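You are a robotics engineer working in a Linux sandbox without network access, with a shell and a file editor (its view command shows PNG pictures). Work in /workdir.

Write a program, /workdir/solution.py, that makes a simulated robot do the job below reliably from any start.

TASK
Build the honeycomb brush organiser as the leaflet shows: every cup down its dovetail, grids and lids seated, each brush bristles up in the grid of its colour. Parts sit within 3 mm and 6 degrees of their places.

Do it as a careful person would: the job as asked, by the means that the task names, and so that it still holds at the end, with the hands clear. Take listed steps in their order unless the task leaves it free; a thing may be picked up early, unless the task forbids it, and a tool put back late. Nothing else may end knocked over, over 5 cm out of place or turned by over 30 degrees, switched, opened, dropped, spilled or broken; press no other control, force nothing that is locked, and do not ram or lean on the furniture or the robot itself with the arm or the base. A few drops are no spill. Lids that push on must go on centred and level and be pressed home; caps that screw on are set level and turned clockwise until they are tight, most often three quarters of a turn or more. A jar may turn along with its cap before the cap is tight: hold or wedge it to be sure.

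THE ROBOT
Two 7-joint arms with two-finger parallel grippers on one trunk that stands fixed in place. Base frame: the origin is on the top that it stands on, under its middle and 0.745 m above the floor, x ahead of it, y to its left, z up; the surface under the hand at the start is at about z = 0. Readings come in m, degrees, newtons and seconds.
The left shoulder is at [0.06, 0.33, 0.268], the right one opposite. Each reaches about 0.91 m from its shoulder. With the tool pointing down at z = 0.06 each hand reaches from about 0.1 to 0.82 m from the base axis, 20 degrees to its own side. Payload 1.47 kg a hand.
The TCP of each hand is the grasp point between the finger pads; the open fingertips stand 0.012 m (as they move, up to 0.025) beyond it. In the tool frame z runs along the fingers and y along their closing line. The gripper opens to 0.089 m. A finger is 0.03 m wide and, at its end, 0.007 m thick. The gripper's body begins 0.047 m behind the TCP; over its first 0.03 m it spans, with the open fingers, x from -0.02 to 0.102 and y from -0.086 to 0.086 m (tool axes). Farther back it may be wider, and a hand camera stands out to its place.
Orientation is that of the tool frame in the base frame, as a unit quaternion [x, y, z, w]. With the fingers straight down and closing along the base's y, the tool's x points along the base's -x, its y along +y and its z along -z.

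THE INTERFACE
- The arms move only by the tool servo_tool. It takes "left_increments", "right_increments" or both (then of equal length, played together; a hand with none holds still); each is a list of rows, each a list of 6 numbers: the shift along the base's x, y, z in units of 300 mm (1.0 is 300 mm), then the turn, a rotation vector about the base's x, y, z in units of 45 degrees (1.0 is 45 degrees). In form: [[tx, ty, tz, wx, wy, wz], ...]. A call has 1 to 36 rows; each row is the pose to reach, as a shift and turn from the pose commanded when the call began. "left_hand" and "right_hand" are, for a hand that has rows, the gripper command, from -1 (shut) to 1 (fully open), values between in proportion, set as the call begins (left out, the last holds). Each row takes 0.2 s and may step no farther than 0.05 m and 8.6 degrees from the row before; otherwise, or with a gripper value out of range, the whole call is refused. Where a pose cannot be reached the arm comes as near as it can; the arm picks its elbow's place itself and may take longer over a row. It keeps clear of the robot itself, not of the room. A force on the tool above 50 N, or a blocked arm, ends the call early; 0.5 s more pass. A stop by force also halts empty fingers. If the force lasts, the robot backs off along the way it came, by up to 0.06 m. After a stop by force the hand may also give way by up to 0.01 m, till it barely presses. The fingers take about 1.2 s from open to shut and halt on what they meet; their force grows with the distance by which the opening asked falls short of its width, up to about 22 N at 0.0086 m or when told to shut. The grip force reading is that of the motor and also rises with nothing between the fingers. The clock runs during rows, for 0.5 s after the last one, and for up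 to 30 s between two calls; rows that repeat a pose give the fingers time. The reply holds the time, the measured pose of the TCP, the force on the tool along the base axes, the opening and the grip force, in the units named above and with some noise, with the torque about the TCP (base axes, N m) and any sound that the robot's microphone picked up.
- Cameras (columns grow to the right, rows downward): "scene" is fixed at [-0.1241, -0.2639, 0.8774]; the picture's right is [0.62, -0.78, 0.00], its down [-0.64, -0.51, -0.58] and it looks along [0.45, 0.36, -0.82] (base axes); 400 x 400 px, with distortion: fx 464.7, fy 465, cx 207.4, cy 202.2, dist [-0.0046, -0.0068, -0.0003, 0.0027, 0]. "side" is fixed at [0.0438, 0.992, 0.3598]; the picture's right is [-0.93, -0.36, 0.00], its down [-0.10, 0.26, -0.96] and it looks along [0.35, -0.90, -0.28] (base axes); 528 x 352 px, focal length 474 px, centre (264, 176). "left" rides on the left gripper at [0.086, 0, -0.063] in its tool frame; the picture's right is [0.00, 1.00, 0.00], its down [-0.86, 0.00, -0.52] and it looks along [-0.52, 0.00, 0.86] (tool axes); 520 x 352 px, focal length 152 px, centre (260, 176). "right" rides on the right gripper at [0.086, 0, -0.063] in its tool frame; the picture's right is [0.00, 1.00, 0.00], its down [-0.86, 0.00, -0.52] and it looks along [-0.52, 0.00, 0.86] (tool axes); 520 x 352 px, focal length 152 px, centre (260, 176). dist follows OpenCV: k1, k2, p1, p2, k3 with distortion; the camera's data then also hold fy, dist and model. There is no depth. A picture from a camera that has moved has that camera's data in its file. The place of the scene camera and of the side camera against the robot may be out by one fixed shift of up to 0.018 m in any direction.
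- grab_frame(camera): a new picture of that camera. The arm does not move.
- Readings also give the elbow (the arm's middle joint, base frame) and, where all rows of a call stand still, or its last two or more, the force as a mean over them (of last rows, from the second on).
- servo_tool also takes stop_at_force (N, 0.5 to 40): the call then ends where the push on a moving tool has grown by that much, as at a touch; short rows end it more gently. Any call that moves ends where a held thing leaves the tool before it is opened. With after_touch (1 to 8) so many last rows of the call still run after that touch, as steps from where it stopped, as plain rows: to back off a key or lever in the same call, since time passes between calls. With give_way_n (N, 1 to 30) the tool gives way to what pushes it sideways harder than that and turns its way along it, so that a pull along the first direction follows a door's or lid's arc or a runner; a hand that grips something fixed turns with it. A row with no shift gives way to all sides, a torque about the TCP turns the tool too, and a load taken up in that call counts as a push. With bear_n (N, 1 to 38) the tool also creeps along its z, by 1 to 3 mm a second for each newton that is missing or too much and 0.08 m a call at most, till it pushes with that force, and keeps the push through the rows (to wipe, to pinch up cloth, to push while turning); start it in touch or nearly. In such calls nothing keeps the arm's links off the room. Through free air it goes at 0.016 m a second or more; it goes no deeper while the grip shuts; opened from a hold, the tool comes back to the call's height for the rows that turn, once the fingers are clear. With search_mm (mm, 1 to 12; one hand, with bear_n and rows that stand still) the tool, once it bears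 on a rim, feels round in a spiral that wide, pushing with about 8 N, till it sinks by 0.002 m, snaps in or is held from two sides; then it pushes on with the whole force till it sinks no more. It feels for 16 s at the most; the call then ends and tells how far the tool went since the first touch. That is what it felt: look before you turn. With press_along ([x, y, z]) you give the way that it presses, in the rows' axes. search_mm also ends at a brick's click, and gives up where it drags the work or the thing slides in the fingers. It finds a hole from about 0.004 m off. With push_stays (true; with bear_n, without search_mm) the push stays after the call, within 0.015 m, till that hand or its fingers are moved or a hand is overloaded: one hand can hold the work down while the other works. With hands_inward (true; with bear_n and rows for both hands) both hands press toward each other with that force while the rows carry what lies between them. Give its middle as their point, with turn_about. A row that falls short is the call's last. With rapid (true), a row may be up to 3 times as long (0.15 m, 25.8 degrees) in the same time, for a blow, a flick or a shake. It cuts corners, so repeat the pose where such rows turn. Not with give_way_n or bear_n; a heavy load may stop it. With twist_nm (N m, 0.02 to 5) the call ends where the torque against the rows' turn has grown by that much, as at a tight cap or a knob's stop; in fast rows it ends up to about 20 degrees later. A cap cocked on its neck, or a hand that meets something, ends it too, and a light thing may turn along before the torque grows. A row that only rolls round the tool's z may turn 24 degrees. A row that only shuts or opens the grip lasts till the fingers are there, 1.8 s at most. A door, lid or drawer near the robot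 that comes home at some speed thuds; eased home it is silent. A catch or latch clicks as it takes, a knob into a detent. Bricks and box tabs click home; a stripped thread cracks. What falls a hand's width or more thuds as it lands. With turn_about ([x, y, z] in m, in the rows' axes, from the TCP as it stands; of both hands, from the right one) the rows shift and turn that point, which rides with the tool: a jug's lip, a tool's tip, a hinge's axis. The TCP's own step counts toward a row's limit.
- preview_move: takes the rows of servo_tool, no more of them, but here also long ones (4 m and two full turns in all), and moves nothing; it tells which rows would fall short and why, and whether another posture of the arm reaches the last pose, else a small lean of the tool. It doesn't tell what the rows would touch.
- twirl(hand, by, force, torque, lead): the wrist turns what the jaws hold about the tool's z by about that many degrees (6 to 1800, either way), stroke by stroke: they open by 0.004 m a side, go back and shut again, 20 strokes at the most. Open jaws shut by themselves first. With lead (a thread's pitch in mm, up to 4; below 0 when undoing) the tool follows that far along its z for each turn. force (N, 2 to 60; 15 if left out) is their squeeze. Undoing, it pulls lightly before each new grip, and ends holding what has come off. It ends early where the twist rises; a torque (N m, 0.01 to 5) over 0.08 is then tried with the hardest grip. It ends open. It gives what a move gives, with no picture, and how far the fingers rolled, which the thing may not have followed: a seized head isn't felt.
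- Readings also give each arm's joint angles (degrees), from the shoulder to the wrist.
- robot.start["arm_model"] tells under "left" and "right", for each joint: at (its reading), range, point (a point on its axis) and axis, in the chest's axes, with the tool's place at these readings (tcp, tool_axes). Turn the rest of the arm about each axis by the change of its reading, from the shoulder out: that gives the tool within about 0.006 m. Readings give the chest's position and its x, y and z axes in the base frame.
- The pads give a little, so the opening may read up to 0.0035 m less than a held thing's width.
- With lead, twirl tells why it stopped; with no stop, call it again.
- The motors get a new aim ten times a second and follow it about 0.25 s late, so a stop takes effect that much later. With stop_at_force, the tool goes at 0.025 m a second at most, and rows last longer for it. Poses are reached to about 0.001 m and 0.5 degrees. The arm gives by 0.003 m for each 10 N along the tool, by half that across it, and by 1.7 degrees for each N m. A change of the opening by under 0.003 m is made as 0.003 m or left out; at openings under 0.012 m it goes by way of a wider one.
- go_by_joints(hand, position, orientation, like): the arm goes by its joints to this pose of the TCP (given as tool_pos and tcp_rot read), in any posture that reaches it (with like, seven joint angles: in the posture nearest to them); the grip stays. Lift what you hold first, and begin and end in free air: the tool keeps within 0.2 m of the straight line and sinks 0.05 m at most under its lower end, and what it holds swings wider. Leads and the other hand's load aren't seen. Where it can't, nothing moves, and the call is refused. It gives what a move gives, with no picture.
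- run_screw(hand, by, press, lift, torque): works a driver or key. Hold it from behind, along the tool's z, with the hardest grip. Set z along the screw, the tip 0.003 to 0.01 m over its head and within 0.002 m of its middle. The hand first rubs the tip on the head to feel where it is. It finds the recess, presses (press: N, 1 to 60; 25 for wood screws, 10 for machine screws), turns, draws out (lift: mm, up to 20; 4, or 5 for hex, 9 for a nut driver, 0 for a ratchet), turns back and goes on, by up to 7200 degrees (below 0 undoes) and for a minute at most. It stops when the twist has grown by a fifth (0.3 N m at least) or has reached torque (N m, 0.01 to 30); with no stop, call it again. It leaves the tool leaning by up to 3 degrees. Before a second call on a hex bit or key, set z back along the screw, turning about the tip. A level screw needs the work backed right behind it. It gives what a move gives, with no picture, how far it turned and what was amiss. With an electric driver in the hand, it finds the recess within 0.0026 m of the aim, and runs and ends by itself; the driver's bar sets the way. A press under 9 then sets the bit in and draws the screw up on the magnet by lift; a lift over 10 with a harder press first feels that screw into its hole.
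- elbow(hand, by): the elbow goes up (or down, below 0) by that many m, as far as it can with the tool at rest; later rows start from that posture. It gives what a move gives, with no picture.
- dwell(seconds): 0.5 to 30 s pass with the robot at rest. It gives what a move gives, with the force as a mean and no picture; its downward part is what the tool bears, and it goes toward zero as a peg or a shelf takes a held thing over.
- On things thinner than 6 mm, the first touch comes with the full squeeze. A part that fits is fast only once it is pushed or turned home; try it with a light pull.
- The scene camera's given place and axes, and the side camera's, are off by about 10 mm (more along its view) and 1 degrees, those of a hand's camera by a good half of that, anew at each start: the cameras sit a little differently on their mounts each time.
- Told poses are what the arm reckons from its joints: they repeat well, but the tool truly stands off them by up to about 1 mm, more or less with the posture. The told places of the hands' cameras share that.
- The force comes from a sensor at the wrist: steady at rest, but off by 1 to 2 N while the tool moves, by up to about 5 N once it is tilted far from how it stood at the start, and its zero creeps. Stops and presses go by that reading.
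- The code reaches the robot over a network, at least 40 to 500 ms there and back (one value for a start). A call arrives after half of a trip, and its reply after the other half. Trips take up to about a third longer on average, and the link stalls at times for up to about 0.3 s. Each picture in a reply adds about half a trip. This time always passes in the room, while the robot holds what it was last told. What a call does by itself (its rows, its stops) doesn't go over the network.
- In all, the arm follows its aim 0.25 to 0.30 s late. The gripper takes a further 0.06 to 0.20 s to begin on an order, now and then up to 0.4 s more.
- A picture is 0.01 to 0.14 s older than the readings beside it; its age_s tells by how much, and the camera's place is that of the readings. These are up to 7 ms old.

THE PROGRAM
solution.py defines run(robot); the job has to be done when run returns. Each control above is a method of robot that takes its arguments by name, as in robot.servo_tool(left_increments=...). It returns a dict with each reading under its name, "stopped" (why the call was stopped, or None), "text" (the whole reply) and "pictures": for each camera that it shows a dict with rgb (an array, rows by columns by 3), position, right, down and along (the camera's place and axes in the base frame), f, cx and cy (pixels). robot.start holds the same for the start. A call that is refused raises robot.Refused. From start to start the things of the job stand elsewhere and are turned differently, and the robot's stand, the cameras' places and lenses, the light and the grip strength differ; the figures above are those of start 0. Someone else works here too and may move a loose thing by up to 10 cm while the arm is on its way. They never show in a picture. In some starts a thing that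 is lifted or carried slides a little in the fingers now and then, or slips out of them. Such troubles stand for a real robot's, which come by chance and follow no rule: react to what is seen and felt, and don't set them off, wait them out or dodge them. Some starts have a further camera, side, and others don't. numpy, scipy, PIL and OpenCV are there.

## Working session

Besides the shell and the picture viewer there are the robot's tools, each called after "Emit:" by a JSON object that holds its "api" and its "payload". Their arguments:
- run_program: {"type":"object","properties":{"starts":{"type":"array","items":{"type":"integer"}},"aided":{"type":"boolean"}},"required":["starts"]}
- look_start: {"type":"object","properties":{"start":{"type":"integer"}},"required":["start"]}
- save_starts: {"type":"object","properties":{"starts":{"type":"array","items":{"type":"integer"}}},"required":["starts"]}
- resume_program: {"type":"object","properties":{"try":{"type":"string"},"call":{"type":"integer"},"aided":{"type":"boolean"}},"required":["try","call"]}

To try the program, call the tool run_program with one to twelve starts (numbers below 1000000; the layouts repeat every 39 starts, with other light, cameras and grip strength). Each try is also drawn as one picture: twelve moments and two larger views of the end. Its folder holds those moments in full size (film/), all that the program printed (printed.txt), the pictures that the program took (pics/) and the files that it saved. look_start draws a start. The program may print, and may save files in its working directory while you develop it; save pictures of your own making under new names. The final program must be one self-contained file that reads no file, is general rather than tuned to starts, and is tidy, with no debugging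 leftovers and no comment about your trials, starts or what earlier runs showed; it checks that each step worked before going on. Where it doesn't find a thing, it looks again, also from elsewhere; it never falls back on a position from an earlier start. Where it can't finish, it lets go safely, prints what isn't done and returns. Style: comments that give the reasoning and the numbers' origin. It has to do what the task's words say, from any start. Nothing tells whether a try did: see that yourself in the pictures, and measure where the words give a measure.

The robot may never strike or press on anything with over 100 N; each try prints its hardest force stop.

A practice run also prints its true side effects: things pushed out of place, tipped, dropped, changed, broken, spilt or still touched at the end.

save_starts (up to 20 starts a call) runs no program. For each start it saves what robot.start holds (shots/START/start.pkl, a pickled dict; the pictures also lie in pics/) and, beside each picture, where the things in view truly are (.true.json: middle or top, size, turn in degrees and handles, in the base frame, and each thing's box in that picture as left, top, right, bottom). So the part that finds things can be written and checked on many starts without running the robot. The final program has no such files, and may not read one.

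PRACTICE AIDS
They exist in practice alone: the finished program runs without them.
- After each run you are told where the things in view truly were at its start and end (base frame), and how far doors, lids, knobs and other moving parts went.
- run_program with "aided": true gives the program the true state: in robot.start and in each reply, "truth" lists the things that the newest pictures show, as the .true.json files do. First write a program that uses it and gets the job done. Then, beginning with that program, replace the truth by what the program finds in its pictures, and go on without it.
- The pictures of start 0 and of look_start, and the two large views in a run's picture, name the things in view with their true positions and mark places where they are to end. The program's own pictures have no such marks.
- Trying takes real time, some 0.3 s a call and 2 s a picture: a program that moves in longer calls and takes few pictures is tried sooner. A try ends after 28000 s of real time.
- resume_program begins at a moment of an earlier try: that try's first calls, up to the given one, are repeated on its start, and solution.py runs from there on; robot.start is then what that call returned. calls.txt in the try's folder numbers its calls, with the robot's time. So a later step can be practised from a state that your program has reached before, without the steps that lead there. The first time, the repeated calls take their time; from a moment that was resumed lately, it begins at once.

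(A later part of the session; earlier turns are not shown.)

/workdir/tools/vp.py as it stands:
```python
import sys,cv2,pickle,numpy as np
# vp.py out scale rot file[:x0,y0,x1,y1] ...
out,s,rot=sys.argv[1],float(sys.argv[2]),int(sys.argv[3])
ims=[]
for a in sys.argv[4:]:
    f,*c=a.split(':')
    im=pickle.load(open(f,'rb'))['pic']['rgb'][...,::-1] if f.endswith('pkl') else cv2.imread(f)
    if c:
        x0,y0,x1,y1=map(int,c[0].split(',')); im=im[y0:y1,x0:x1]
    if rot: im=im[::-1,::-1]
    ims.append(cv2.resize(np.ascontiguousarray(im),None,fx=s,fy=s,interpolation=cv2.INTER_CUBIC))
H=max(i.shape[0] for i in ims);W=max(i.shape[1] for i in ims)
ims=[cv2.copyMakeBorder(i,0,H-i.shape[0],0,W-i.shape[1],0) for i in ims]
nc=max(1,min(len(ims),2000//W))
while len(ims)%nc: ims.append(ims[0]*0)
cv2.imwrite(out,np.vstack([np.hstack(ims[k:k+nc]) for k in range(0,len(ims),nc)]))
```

View /workdir/v/a.png

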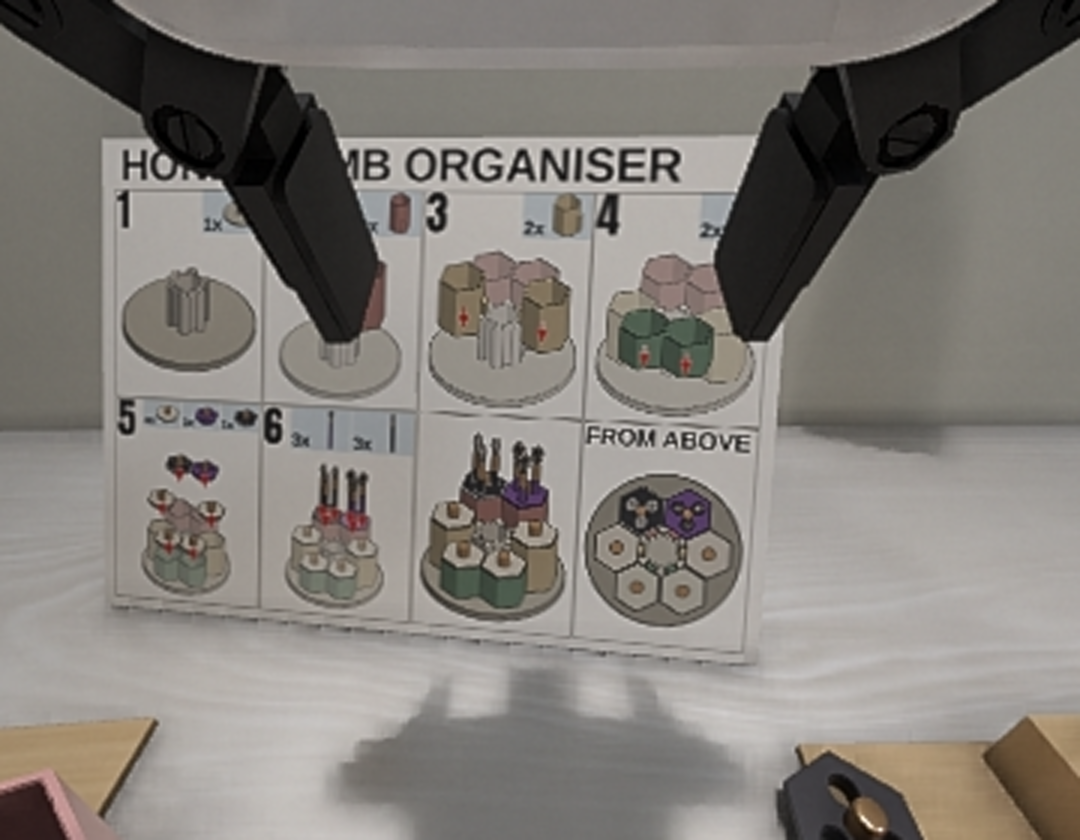

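View /workdir/v/b.png

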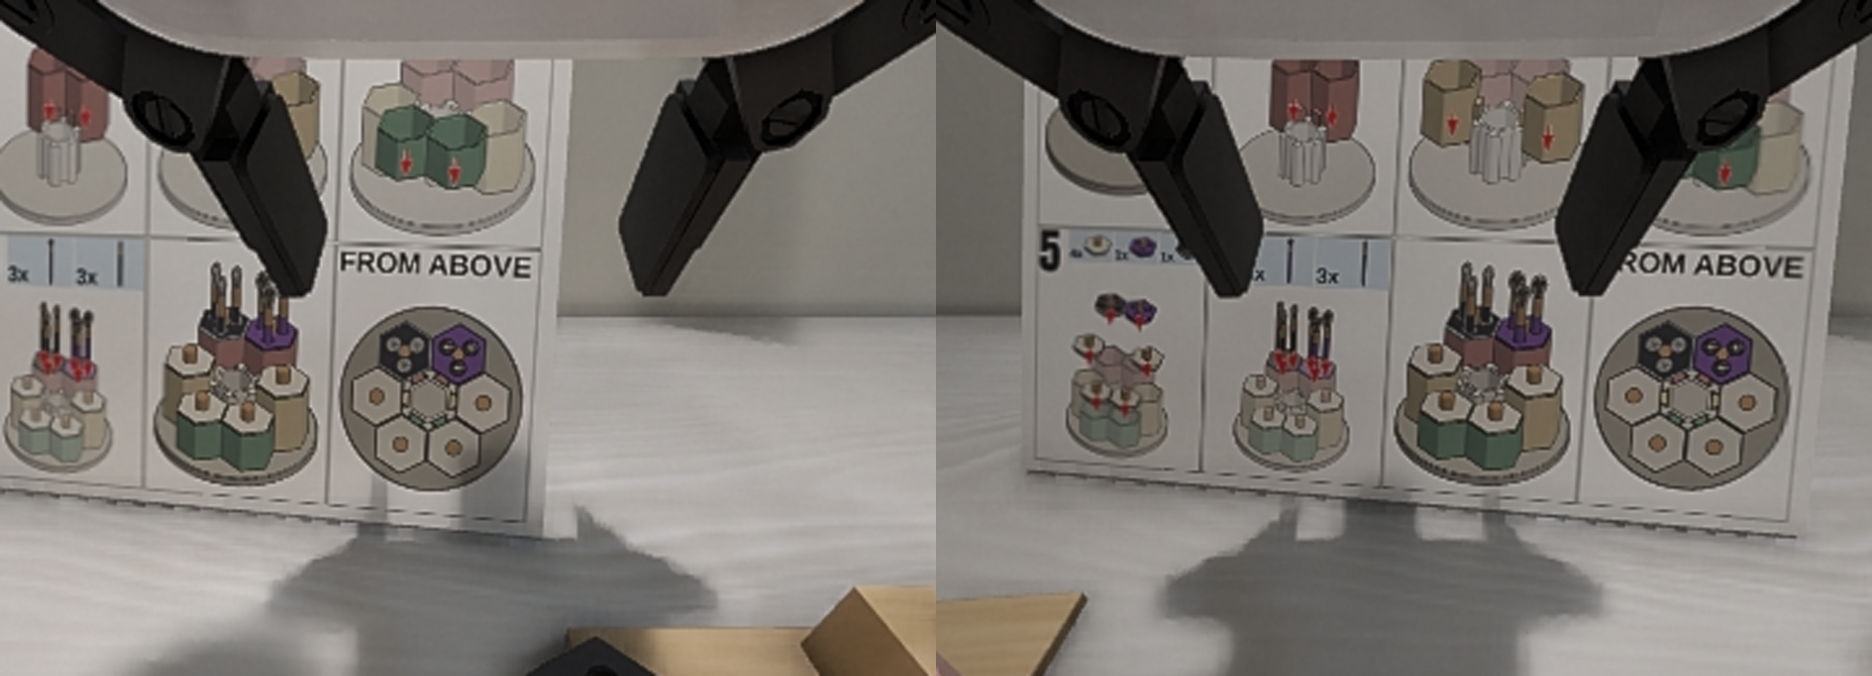

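```bash
cd /workdir; R=runs/003_start0; python3 tools/vp.py v/a.png 4 0 $R/003_hub0.pkl:140,0,380,200 $R/004_hub1.pkl:140,30,380,230 $R/005_hub2.pkl:140,70,380,270 $R/006_hub3.pkl:140,70,380,270; python3 tools/vp.py v/b.png 1.9 0 $R/007_cups.pkl $R/008_cups1.pkl $R/011_grid1.pkl $R/012_grid2.pkl
```

```text
(no output)
```

View /workdir/v/a.png

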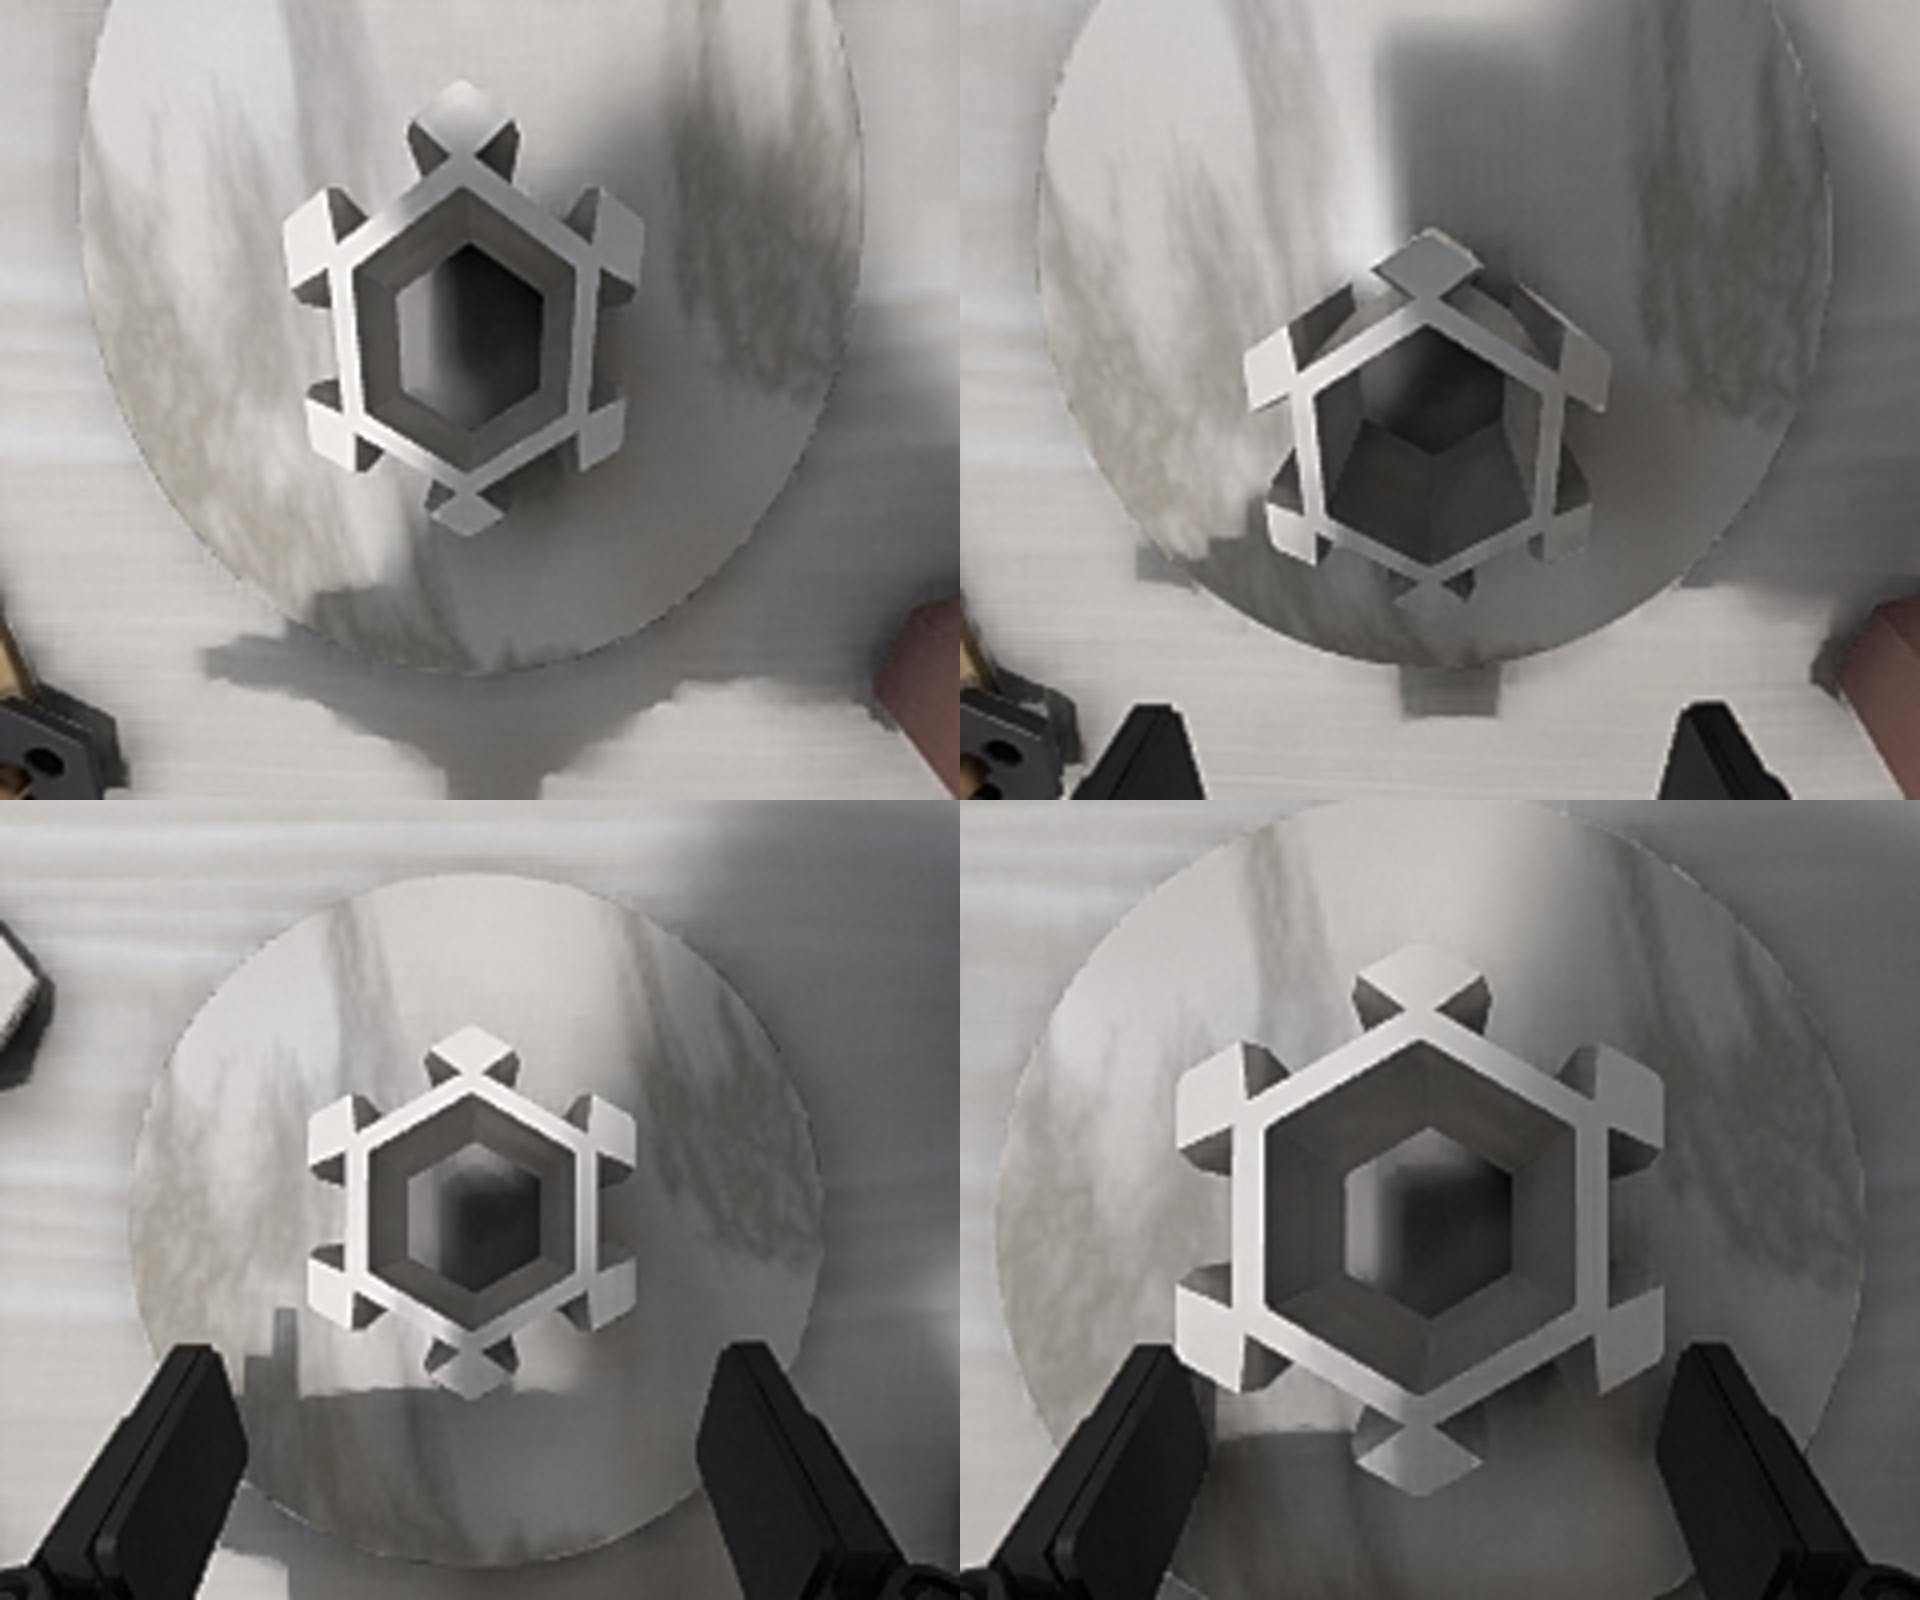

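View /workdir/v/b.png

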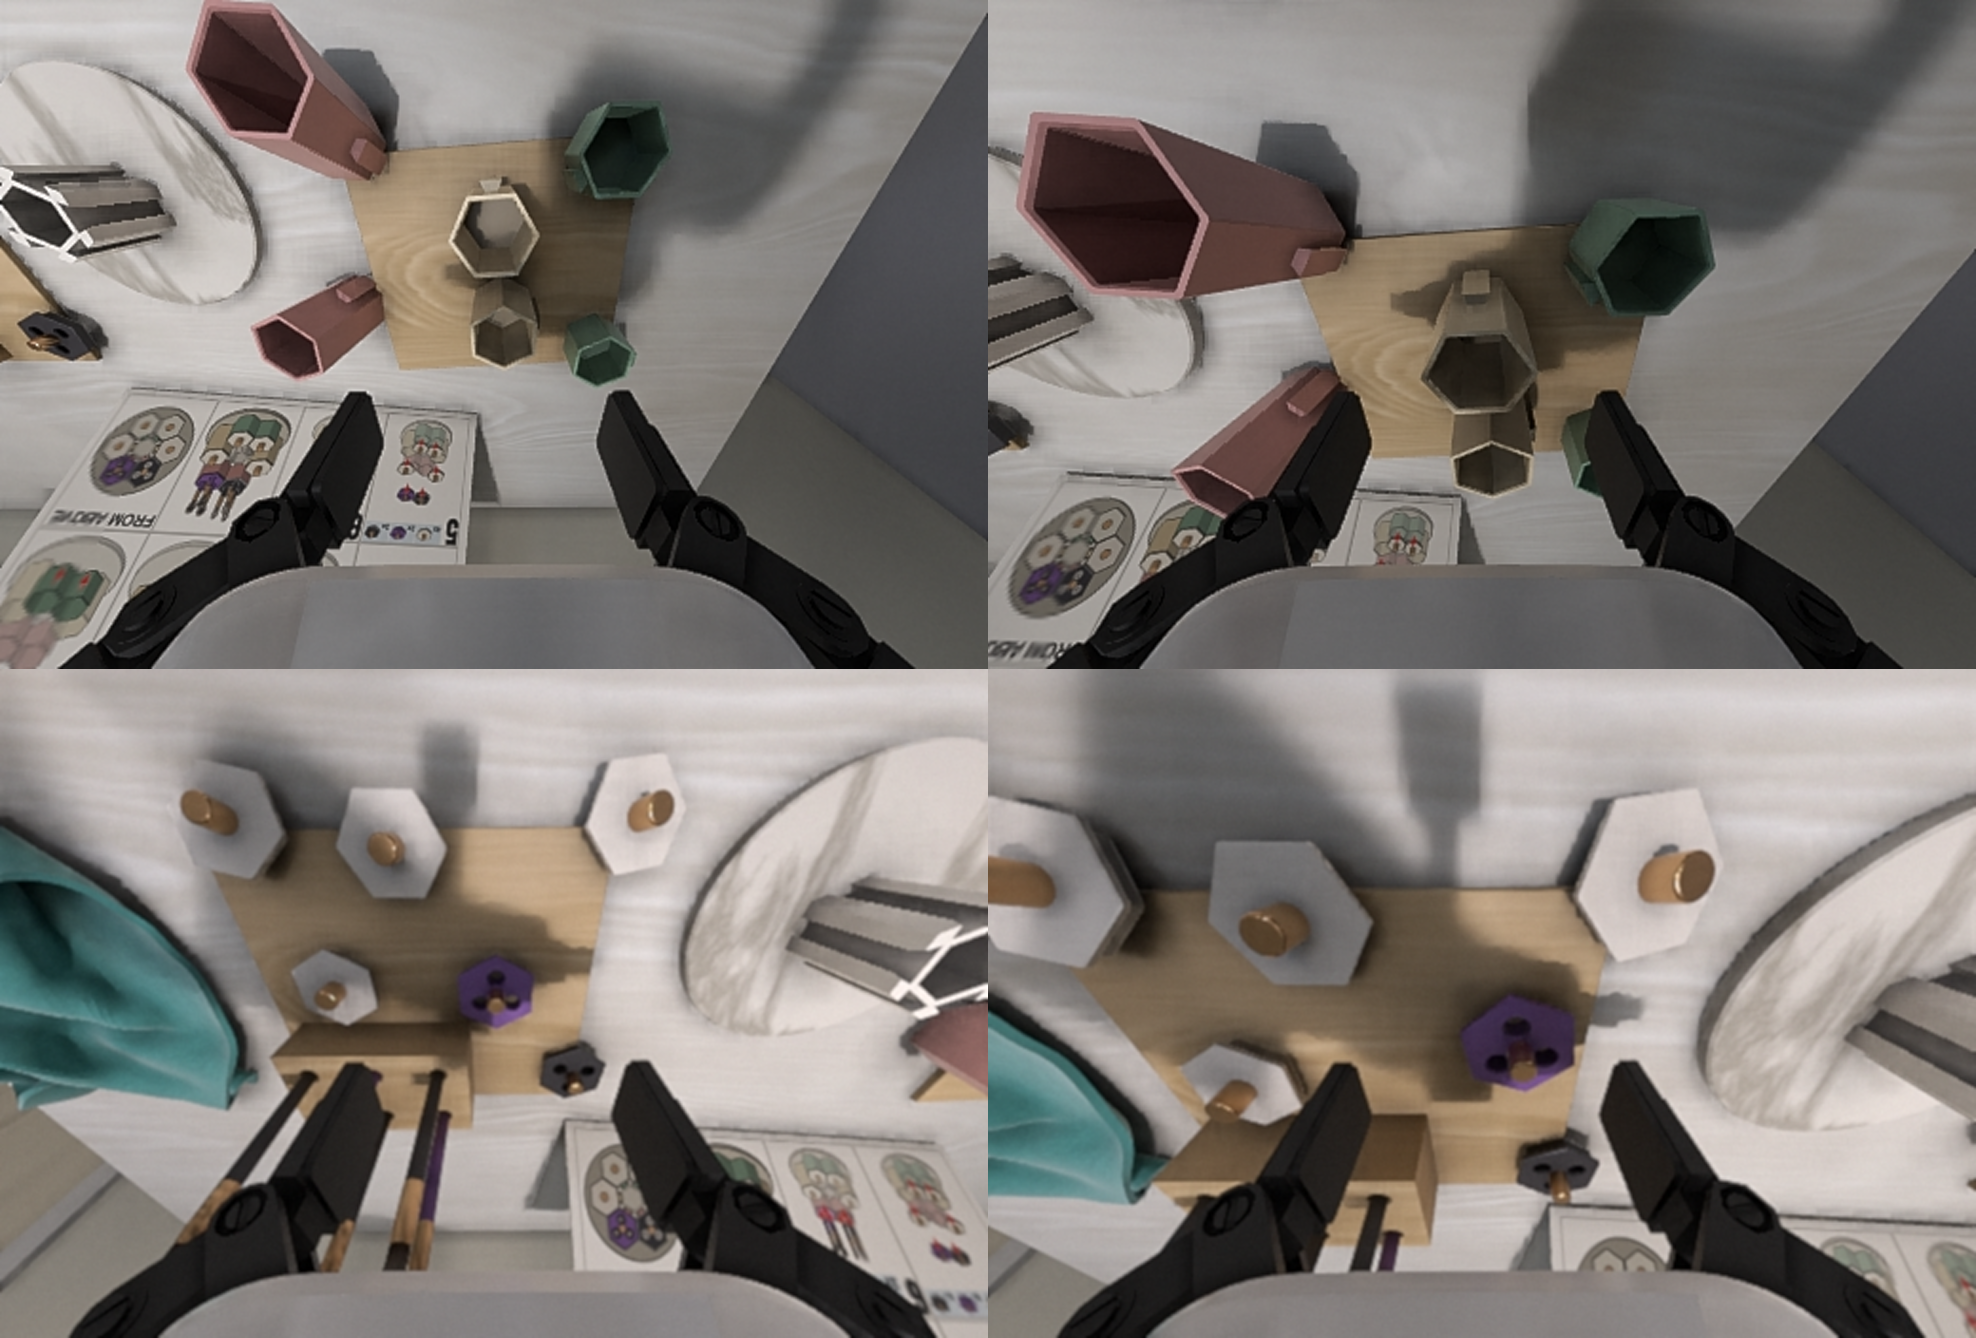

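```bash
cd /workdir; python3 - <<'E'
import json,glob,numpy as np,collections
A=collections.defaultdict(list)
for s in range(39):
    T={}
    for f in glob.glob(f'shots/{s}/pics/*.true.json'):
        for t in json.load(open(f))['things']: T[(t['name'],tuple(t['centre']))]=t
    for t in T.values(): A[t['name']].append(t['centre']+[t['yaw'],t['tilt']]+t['size'])
    if s in(2,): 
        for t in T.values(): print(t['name'],t['centre'],t['yaw'],t['tilt'])
    b=[t for t in T.values() if 'brush' in t['name'] and 'grid' not in t['name']]
    if s<14: print(s,sorted([(t['centre'][0],t['centre'][1],t['name'][0]) for t in b]))
for k,v in A.items():
    v=np.array(v); print(k,len(v),v.min(0),v.max(0))
    print('   dL',np.round(np.percentile(np.hypot(v[:,0]-.06,v[:,1]-.33),[0,10,90,100]),3),'dR',np.round(np.percentile(np.hypot(v[:,0]-.06,v[:,1]+.33),[0,10,90,100]),3))
E
```

```text
0 [(0.365, -0.206, 'b'), (0.365, -0.161, 'p'), (0.365, -0.116, 'b'), (0.408, -0.206, 'p'), (0.408, -0.161, 'b'), (0.408, -0.116, 'p')]
1 [(0.365, -0.156, 'b'), (0.365, -0.111, 'p'), (0.365, -0.066, 'b'), (0.408, -0.156, 'p'), (0.408, -0.111, 'b'), (0.408, -0.066, 'p')]
honeycomb stand [0.28, 0.212, 0.036] 173.0 0
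tall hexagon cup [0.294, 0.383, 0.054] -64.0 0
black brush grid [0.4, 0.007, 0.022] 156.0 0
black eye brush [0.365, -0.066, 0.088] -90.0 0
black eye brush [0.408, -0.111, 0.088] -90.0 0
black eye brush [0.365, -0.156, 0.088] -90.0 0
tall hexagon cup [0.398, 0.371, 0.054] -147.0 0
purple brush grid [0.301, -0.006, 0.022] 0.0 0
purple cheek brush [0.408, -0.066, 0.088] -90.0 0
purple cheek brush [0.365, -0.111, 0.088] -90.0 0
purple cheek brush [0.408, -0.156, 0.088] -90.0 0
medium hexagon cup [0.273, 0.464, 0.043] 3.0 0
hexagon lid [0.219, 0.015, 0.022] 4.0 0
medium hexagon cup [0.409, 0.504, 0.043] -36.0 0
hexagon lid [0.25, -0.075, 0.022] -90.0 0
low hexagon cup [0.282, 0.581, 0.032] -81.0 0
2 [(0.365, -0.156, 'b'), (0.365, -0.111, 'p'), (0.365, -0.066, 'b'), (0.408, -0.156, 'p'), (0.408, -0.111, 'b'), (0.408, -0.066, 'p')]
3 [(0.361, -0.097, 'b'), (0.361, -0.052, 'p'), (0.361, -0.007, 'b'), (0.404, -0.097, 'p'), (0.404, -0.052, 'b'), (0.404, -0.007, 'p')]
4 [(0.365, -0.156, 'b'), (0.365, -0.111, 'p'), (0.365, -0.066, 'b'), (0.408, -0.156, 'p'), (0.408, -0.111, 'b'), (0.408, -0.066, 'p')]
5 [(0.365, -0.156, 'b'), (0.365, -0.111, 'p'), (0.365, -0.066, 'b'), (0.408, -0.156, 'p'), (0.408, -0.111, 'b'), (0.408, -0.066, 'p')]
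6 [(0.365, -0.156, 'b'), (0.365, -0.111, 'p'), (0.365, -0.066, 'b'), (0.408, -0.156, 'p'), (0.408, -0.111, 'b'), (0.408, -0.066, 'p')]
7 [(0.365, -0.156, 'b'), (0.365, -0.111, 'p'), (0.365, -0.066, 'b'), (0.408, -0.156, 'p'), (0.408, -0.111, 'b'), (0.408, -0.066, 'p')]
8 [(0.365, -0.163, 'b'), (0.366, -0.253, 'b'), (0.366, -0.208, 'p'), (0.408, -0.163, 'p'), (0.409, -0.253, 'p'), (0.409, -0.208, 'b')]
9 [(0.365, -0.156, 'b'), (0.365, -0.111, 'p'), (0.365, -0.066, 'b'), (0.408, -0.156, 'p'), (0.408, -0.111, 'b'), (0.408, -0.066, 'p')]
10 [(0.365, -0.256, 'b'), (0.365, -0.211, 'p'), (0.365, -0.166, 'b'), (0.408, -0.256, 'p'), (0.408, -0.211, 'b'), (0.408, -0.166, 'p')]
11 [(0.365, -0.106, 'b'), (0.365, -0.061, 'p'), (0.365, -0.016, 'b'), (0.408, -0.106, 'p'), (0.408, -0.061, 'b'), (0.408, -0.016, 'p')]
12 [(0.359, -0.065, 'b'), (0.36, -0.02, 'p'), (0.361, 0.025, 'b'), (0.402, -0.066, 'p'), (0.403, -0.021, 'b'), (0.404, 0.024, 'p')]
13 [(0.365, -0.156, 'b'), (0.365, -0.111, 'p'), (0.365, -0.066, 'b'), (0.408, -0.156, 'p'), (0.408, -0.111, 'b'), (0.408, -0.066, 'p')]
honeycomb stand 39 [ 1.92e-01  8.00e-02  3.60e-02 -1.77e+02  0.00e+00  1.80e-01  1.80e-01
  7.20e-02] [4.03e-01 3.00e-01 3.60e-02 1.73e+02 0.00e+00 1.80e-01 1.80e-01 7.20e-02]
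   dL [0.201 0.223 0.331 0.369] dR [0.444 0.485 0.633 0.674]
tall hexagon cup 78 [ 1.82e-01  2.62e-01  2.40e-02 -1.80e+02  0.00e+00  5.70e-02  5.90e-02
  9.20e-02] [4.84e-01 6.98e-01 5.40e-02 1.80e+02 9.00e+01 5.70e-02 5.90e-02 9.20e-02]
   dL [0.136 0.172 0.373 0.486] dR [0.612 0.682 0.832 1.076]
black brush grid 39 [ 3.31e-01 -1.17e-01  1.40e-02 -1.68e+02  0.00e+00  5.10e-02  5.80e-02
  2.70e-02] [4.08e-01 1.56e-01 2.20e-02 1.59e+02 1.80e+01 5.10e-02 5.80e-02 2.70e-02]
   dL [0.366 0.392 0.52  0.538] dR [0.354 0.418 0.519 0.59 ]
black eye brush 117 [ 3.06e-01 -2.70e-01  8.80e-02 -9.60e+01  0.00e+00  1.10e-02  1.10e-02
  1.60e-01] [ 4.09e-01  3.40e-02  8.80e-02 -8.60e+01  0.00e+00  1.10e-02  1.10e-02
  1.60e-01]
   dL [0.425 0.496 0.623 0.662] dR [0.253 0.33  0.411 0.475]
purple brush grid 39 [ 2.72e-01 -1.35e-01  1.40e-02 -9.60e+01  0.00e+00  5.10e-02  5.80e-02
  2.70e-02] [4.05e-01 1.63e-01 2.20e-02 1.10e+02 0.00e+00 5.10e-02 5.80e-02 2.70e-02]
   dL [0.309 0.384 0.513 0.524] dR [0.288 0.329 0.48  0.578]
purple cheek brush 117 [ 3.11e-01 -2.75e-01  8.80e-02 -9.60e+01  0.00e+00  1.60e-02  1.60e-02
  1.60e-01] [ 4.09e-01  3.40e-02  8.80e-02 -8.60e+01  0.00e+00  1.60e-02  1.60e-02
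  1.60e-01]
   dL [0.457 0.52  0.62  0.684] dR [0.272 0.347 0.437 0.504]
medium hexagon cup 78 [ 1.98e-01  3.49e-01  3.90e-02 -1.79e+02  0.00e+00  5.70e-02  5.90e-02
  7.00e-02] [4.51e-01 6.87e-01 4.30e-02 1.80e+02 1.40e+01 5.70e-02 5.90e-02 7.00e-02]
   dL [0.172 0.219 0.391 0.487] dR [0.711 0.772 0.921 1.029]
hexagon lid 78 [ 1.57e-01 -1.86e-01  1.40e-02 -1.66e+02  0.00e+00  5.10e-02  5.80e-02
  2.70e-02] [2.50e-01 1.05e-01 2.20e-02 1.77e+02 2.10e+01 5.10e-02 5.80e-02 2.70e-02]
   dL [0.274 0.325 0.493 0.545] dR [0.183 0.276 0.41  0.475]
low hexagon cup 39 [ 1.79e-01  4.40e-01  2.90e-02 -1.42e+02  0.00e+00  5.70e-02  5.90e-02
  4.80e-02] [4.35e-01 6.67e-01 3.20e-02 1.62e+02 1.60e+01 5.70e-02 5.90e-02 4.80e-02]
   dL [0.169 0.256 0.36  0.406] dR [0.789 0.844 0.958 1.016]
```

```bash
cd /workdir; cat > tools/base.py <<'E'
import numpy as np, pickle, time
from scipy.spatial.transform import Rotation as Rot
def Rz(a): return Rot.from_euler('z',a,degrees=True).as_matrix()
def Ry(a): return Rot.from_euler('y',a,degrees=True).as_matrix()
def Rx(a): return Rot.from_euler('x',a,degrees=True).as_matrix()
FL=np.diag([1.,-1,-1])
def tool(psi,pitch=0,roll=0): return Rz(psi)@FL@Ry(pitch)@Rx(roll)   # pitch>0: camera side up
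def wrap(a): return (a+180)%360-180
SH={'left':np.array([.06,.33]),'right':np.array([.06,-.33])}
def split(R):
    z=R[:,2]; ax=np.cross([0,0,-1],z); n=np.linalg.norm(ax)
    t=ax/n*np.arctan2(n,-z[2]) if n>1e-9 else np.zeros(3)
    x=Rot.from_rotvec(-t).apply(R[:,0]); return t,np.degrees(np.arctan2(x[1],x[0]))
def az(h,p): d=p[:2]-SH[h]; return np.degrees(np.arctan2(d[1],d[0]))
def U(a): return np.array([np.cos(np.radians(a)),np.sin(np.radians(a)),0])
class B:
    def __init__(s,robot):
        s.r=robot; s.last=robot.start; s.n=0
        s.cmd={h:s.pose(h) for h in('left','right')}
    def pose(s,h): return np.array(s.last[h+'_tool_pos']),Rot.from_quat(s.last[h+'_tcp_rot']).as_matrix()
    def rep(s,h,tag):
        q,Q=s.pose(h); L=s.last
        print(tag,h[0],np.round(q,4),'err',np.round((q-s.cmd[h][0])*1000,1),np.round(Rot.from_matrix(Q@s.cmd[h][1].T).as_rotvec(degrees=True),1),L['stopped'] or '','F',L[h+'_wrist_force'],'gap',L[h+'_finger_gap'],L[h+'_gripper_force'],'t',L['time'],np.round(L[h+'_joint angles']).astype(int),[l for l in L['text'].split('\n') if not l.startswith(('left','right','chest','time'))] or '')
    def move(s,h,p,R=None,grip=None,step=0.045,ang=8,hold=0,**kw):
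        p=np.array(p,float); p0,R0=s.cmd[h]
        if R is None: R=R0
        t0,a0=split(R0); t1,a1=split(R)
        j7=s.last[h+'_joint angles'][6]*(1 if h=='left' else -1)
        r0=j7+wrap(a0-az(h,p0)-j7); r1=wrap(a1-az(h,p))
        da=(r1+az(h,p))-(r0+az(h,p0))
        if abs(wrap(da))<25 : da=wrap(da)
        n=max(1,int(np.ceil(max(np.linalg.norm(p-p0)/step,(np.degrees(np.linalg.norm(t1-t0))+abs(da))/ang))))
        P=[(p0+(p-p0)*k/n,Rot.from_rotvec(t0+(t1-t0)*k/n).as_matrix()@tool(a0+da*k/n)) for k in range(1,n+1)]+[(p,R)]*hold
        while P:
            c,P=P[:20],P[20:]; p0,R0=s.cmd[h]
            a={h+'_increments':[list((q-p0)/.3)+list(Rot.from_matrix(Q@R0.T).as_rotvec(degrees=True)/45) for q,Q in c]}
            if grip is not None: a[h+'_hand']=grip
            s.last=s.r.servo_tool(**a,**kw); s.cmd[h]=c[-1]
            if not P or s.last['stopped']: s.rep(h,'move')
            if s.last['stopped'] or 'bear_n' in kw:
                s.cmd[h]=s.pose(h); break
            if np.linalg.norm(s.pose(h)[0]-s.cmd[h][0])>.01: s.cmd[h]=s.pose(h)
        return s.last
    def grip(s,h,g,hold=4): return s.move(h,s.cmd[h][0],grip=g,hold=hold)
    def shot(s,cam,name):
        r=s.r.grab_frame(camera=cam)
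        d={k:v for k,v in r.items() if k!='pictures'}
        d['pic']=dict(r['pictures'][cam]); d['cam']=cam; d['state']={k:v for k,v in s.last.items() if k!='pictures'}
        pickle.dump(d,open(f'{s.n:03d}_{name}.pkl','wb')); s.n+=1
        return d
    def look(s,h,eye,target,psi,**kw):
        a=np.array(target,float)-eye; a/=np.linalg.norm(a)
        r=U(psi-90); r=r-a*(a@r); r/=np.linalg.norm(r)
        d=np.cross(a,r)
        C=np.array([[0,1,0],[-0.855,0,-0.5187],[-0.5187,0,0.855]]).T
        R=Rot.from_matrix(np.array([r,d,a]).T@C.T).as_matrix()
        return s.move(h,np.array(eye)-R@[0.086,0,-0.063],R,hold=1,**kw)
    def true(s,name):
        r=s.r.grab_frame(camera='scene')
        for t in r['truth']:
            if name in t['name']: print('   TRUE',t['name'],t['centre'],t['yaw'],t['tilt'])
E
cat tools/base.py > solution.py; cat >> solution.py <<'E'
def run(robot):
    b=B(robot); L,R='left','right'
    S=np.array([.28,.212,0.072]); Z=np.array([0,0,1.])
    print(robot.preview_move(left_increments=[[-.22/.3,.14/.3,-.2/.3,0,0,0],[-.22/.3,.14/.3,-.2/.3,0,0,2],[-.22/.3,.14/.3,-.2/.3,0,0,-2]]))
    b.move(R,[.3,-.25,.3],tool(90))
    for h,psis in ((L,(-150,-90,-30,30,90)),(R,(-60,0,60,120,180))):
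        for k,psi in enumerate(psis):
            b.move(h,S+Z*(.05+.02*(k%2))-U(psi)*(.02+.025*(k%3)),tool(psi,0),hold=1); b.shot(h,'cal'+h)
        b.move(h,S+Z*.05-U(psi)*.02,tool(psi,25),hold=1); b.shot(h,'cal'+h)
        b.move(h,S+Z*.07-U(psi)*.02,tool(psi,-25),hold=1); b.shot(h,'cal'+h)
        if h==L: b.move(L,[.3,.5,.25],tool(90))
    b.move(R,[.25,-.1,.25],tool(-90))
    # tall cup 1: rail direction 116
    c=np.array([.294,.383,.1]); psi=116-30
    b.move(L,c+Z*.06,tool(psi),grip=.7,hold=1); b.shot(L,'pre')
    b.move(L,c+Z*.002,step=.02); b.shot(L,'at'); b.grip(L,-1); b.shot(L,'held')
    b.move(L,c+Z*.12); b.shot(L,'held'); b.true('tall')
    H=np.array([.33,.15,.27])
    b.look(R,H+[0,-.13,-.07],H+[0,0,-.05],-90)
    for psi in (-120,-30,30):
        b.move(L,H,tool(psi),hold=1); b.shot(R,'cupside')
    b.shot(L,'held')
    b.move(L,H,tool(-120,50),hold=1); b.shot(R,'cupbot')
    b.move(L,H+Z*.02,tool(-120,0))
    b.move(R,[.25,-.1,.25],tool(-90))
    # slot normals at 173+60k; use 53 deg
    a=53; T=S+U(a)*.0525; psi=a+180-30
    b.move(L,T+Z*(.092+.02),tool(psi),hold=1); b.shot(L,'hover')
    b.move(L,T+Z*(.092+.006),hold=1); b.shot(L,'hover')
    b.move(L,T+Z*(.092-.066),step=.004,stop_at_force=5); b.shot(L,'ins'); b.true('tall'); b.true('stand')
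E
```

```text
(no output)
```

Emit:
{"api": "run_program", "payload": {"starts": [2], "aided": true}}

```text
start 2: the program ran to its end; ended at 94 s after 64 calls; force stops 1, the hardest at 50 N; side effects: hc cup0 is still touched; picture: runs/004_start2/film.png
truly, at the start (base frame, m): honeycomb stand middle [0.28, 0.212, 0.036], turned 173.0 degrees; tall hexagon cup middle [0.294, 0.383, 0.054], turned -64.0 degrees; black brush grid middle [0.4, 0.007, 0.022], turned 156.0 degrees; black eye brush middle [0.365, -0.066, 0.088], turned -90.0 degrees; black eye brush middle [0.408, -0.111, 0.088], turned -90.0 degrees; black eye brush middle [0.365, -0.156, 0.088], turned -90.0 degrees; tall hexagon cup middle [0.398, 0.371, 0.054], turned -147.0 degrees; purple brush grid middle [0.301, -0.006, 0.022], turned 0.0 degrees; purple cheek brush middle [0.408, -0.066, 0.088], turned -90.0 degrees; purple cheek brush middle [0.365, -0.111, 0.088], turned -90.0 degrees; purple cheek brush middle [0.408, -0.156, 0.088], turned -90.0 degrees; medium hexagon cup middle [0.273, 0.464, 0.043], turned 3.0 degrees; hexagon lid middle [0.219, 0.015, 0.022], turned 4.0 degrees; medium hexagon cup middle [0.409, 0.504, 0.043], turned -36.0 degrees; hexagon lid middle [0.25, -0.075, 0.022], turned -90.0 degrees; low hexagon cup middle [0.282, 0.581, 0.032], turned -81.0 degrees
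truly, at the end (base frame, m): honeycomb stand middle [0.28, 0.212, 0.036], turned 173.0 degrees; tall hexagon cup middle [0.306, 0.25, 0.117], turned 52.0 degrees; black brush grid middle [0.4, 0.007, 0.022], turned 156.0 degrees; black eye brush middle [0.365, -0.066, 0.088], turned -90.0 degrees; black eye brush middle [0.408, -0.111, 0.088], turned -90.0 degrees; black eye brush middle [0.365, -0.156, 0.088], turned -90.0 degrees; tall hexagon cup middle [0.398, 0.371, 0.054], turned -147.0 degrees; purple brush grid middle [0.301, -0.006, 0.022], turned 0.0 degrees; purple cheek brush middle [0.408, -0.066, 0.088], turned -90.0 degrees; purple cheek brush middle [0.365, -0.111, 0.088], turned -90.0 degrees; purple cheek brush middle [0.408, -0.156, 0.088], turned -90.0 degrees; medium hexagon cup middle [0.273, 0.464, 0.043], turned 3.0 degrees; hexagon lid middle [0.219, 0.015, 0.022], turned 4.0 degrees; medium hexagon cup middle [0.409, 0.504, 0.043], turned -36.0 degrees; hexagon lid middle [0.25, -0.075, 0.022], turned -90.0 degrees; low hexagon cup middle [0.282, 0.581, 0.032], turned -81.0 degrees
  55] 
move l [0.33   0.1495 0.2703] err [ 0.  -0.5  0.3] [ 0.1 -0.1 -0.2]  F [0.0, 0.0, -0.5] gap 0.0511 23.8 t 69.9 [ 30 -30   3 138   2  72 -88] 
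move l [0.3292 0.1474 0.2785] err [-0.8 -2.6  8.5] [  2.9  -5.8 -28.3] stopped in row 11 (left hand): the force on the tool passed its limit at 50 N (the readings are from after the stop) (hand on the other arm); the commanded pose is now the measured one F [19.1, 4.9, 1.8] gap 0.0511 22.6 t 73.0 [ 18 -35  16 140   5  70 -29] ['stops so far: 1, the hardest at 50 N', 'stopped in row 11 (left hand): the force on the tool passed its limit at 50 N (the readings are from after the stop) (hand on the other arm); the commanded pose is now the measured one']
move l [0.3232 0.1491 0.2658] err [-6.8 -0.9 -4.2] [-0.   0.6 -1.2]  F [-1.7, 4.5, -0.2] gap 0.0511 23.2 t 76.5 [ -2 -36  29 138  17  75  46] ['stops so far: 1, the hardest at 50 N']
move l [0.3276 0.1487 0.2642] err [-2.4 -1.3 -5.8] [ 0.3 -1.9  0.4]  F [12.9, -3.4, -9.0] gap 0.0511 23.3 t 83.6 [  28  -21  -22  140   38   82 -124] ['stops so far: 1, the hardest at 50 N']
move l [0.3236 0.1475 0.2864] err [-6.4 -2.5 -3.6] [ 0.3 -0.2 -1.4]  F [0.0, 0.1, -0.6] gap 0.0511 23.3 t 86.0 [ 24 -32   9 136   4  75 -91] ['stops so far: 1, the hardest at 50 N']
move r [ 0.2752 -0.105   0.2586] err [25.2 -5.   8.6] [ 1.   3.9 -7.9]  F [-0.2, -0.4, 0.2] gap 0.0889 0.1 t 88.5 [-16 -48  44 138  34  85 110] ['stops so far: 1, the hardest at 50 N']
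move l [0.3049 0.2516 0.1799] err [-6.7 -2.3 -4.1] [ 0.1 -0.4 -1.3]  F [0.2, 0.2, -0.5] gap 0.0511 23.5 t 90.4 [  27  -43   -8  160   -7   62 -134] ['stops so far: 1, the hardest at 50 N']
move l [0.3048 0.2524 0.1657] err [-6.8 -1.5 -4.3] [ 0.1 -0.4 -1.2]  F [0.1, 0.2, -0.2] gap 0.0511 23.4 t 91.8 [  27  -42   -9  162   -7   59 -134] ['stops so far: 1, the hardest at 50 N']
move l [0.3052 0.2521 0.1655] err [-6.4 -1.8 67.5] [ 0.1 -0.3 -1.3] stopped in row 2 (left hand): the force on the tool changed by as much as was asked; the commanded pose now lies on the row's line, as far along as the tool got F [-0.2, 0.4, 0.4] gap 0.0511 23.2 t 93.2 [  27  -42   -9  162   -7   59 -134] ['stops so far: 1, the hardest at 50 N', "stopped in row 2 (left hand): the force on the tool changed by as much as was asked; the commanded pose now lies on the row's line, as far along as the tool got"]
   TRUE tall hexagon cup [0.306, 0.25, 0.117] 52.0 5
   TRUE tall hexagon cup [0.398, 0.371, 0.054] -147.0 0
   TRUE honeycomb stand [0.28, 0.212, 0.036] 173.0 0
```

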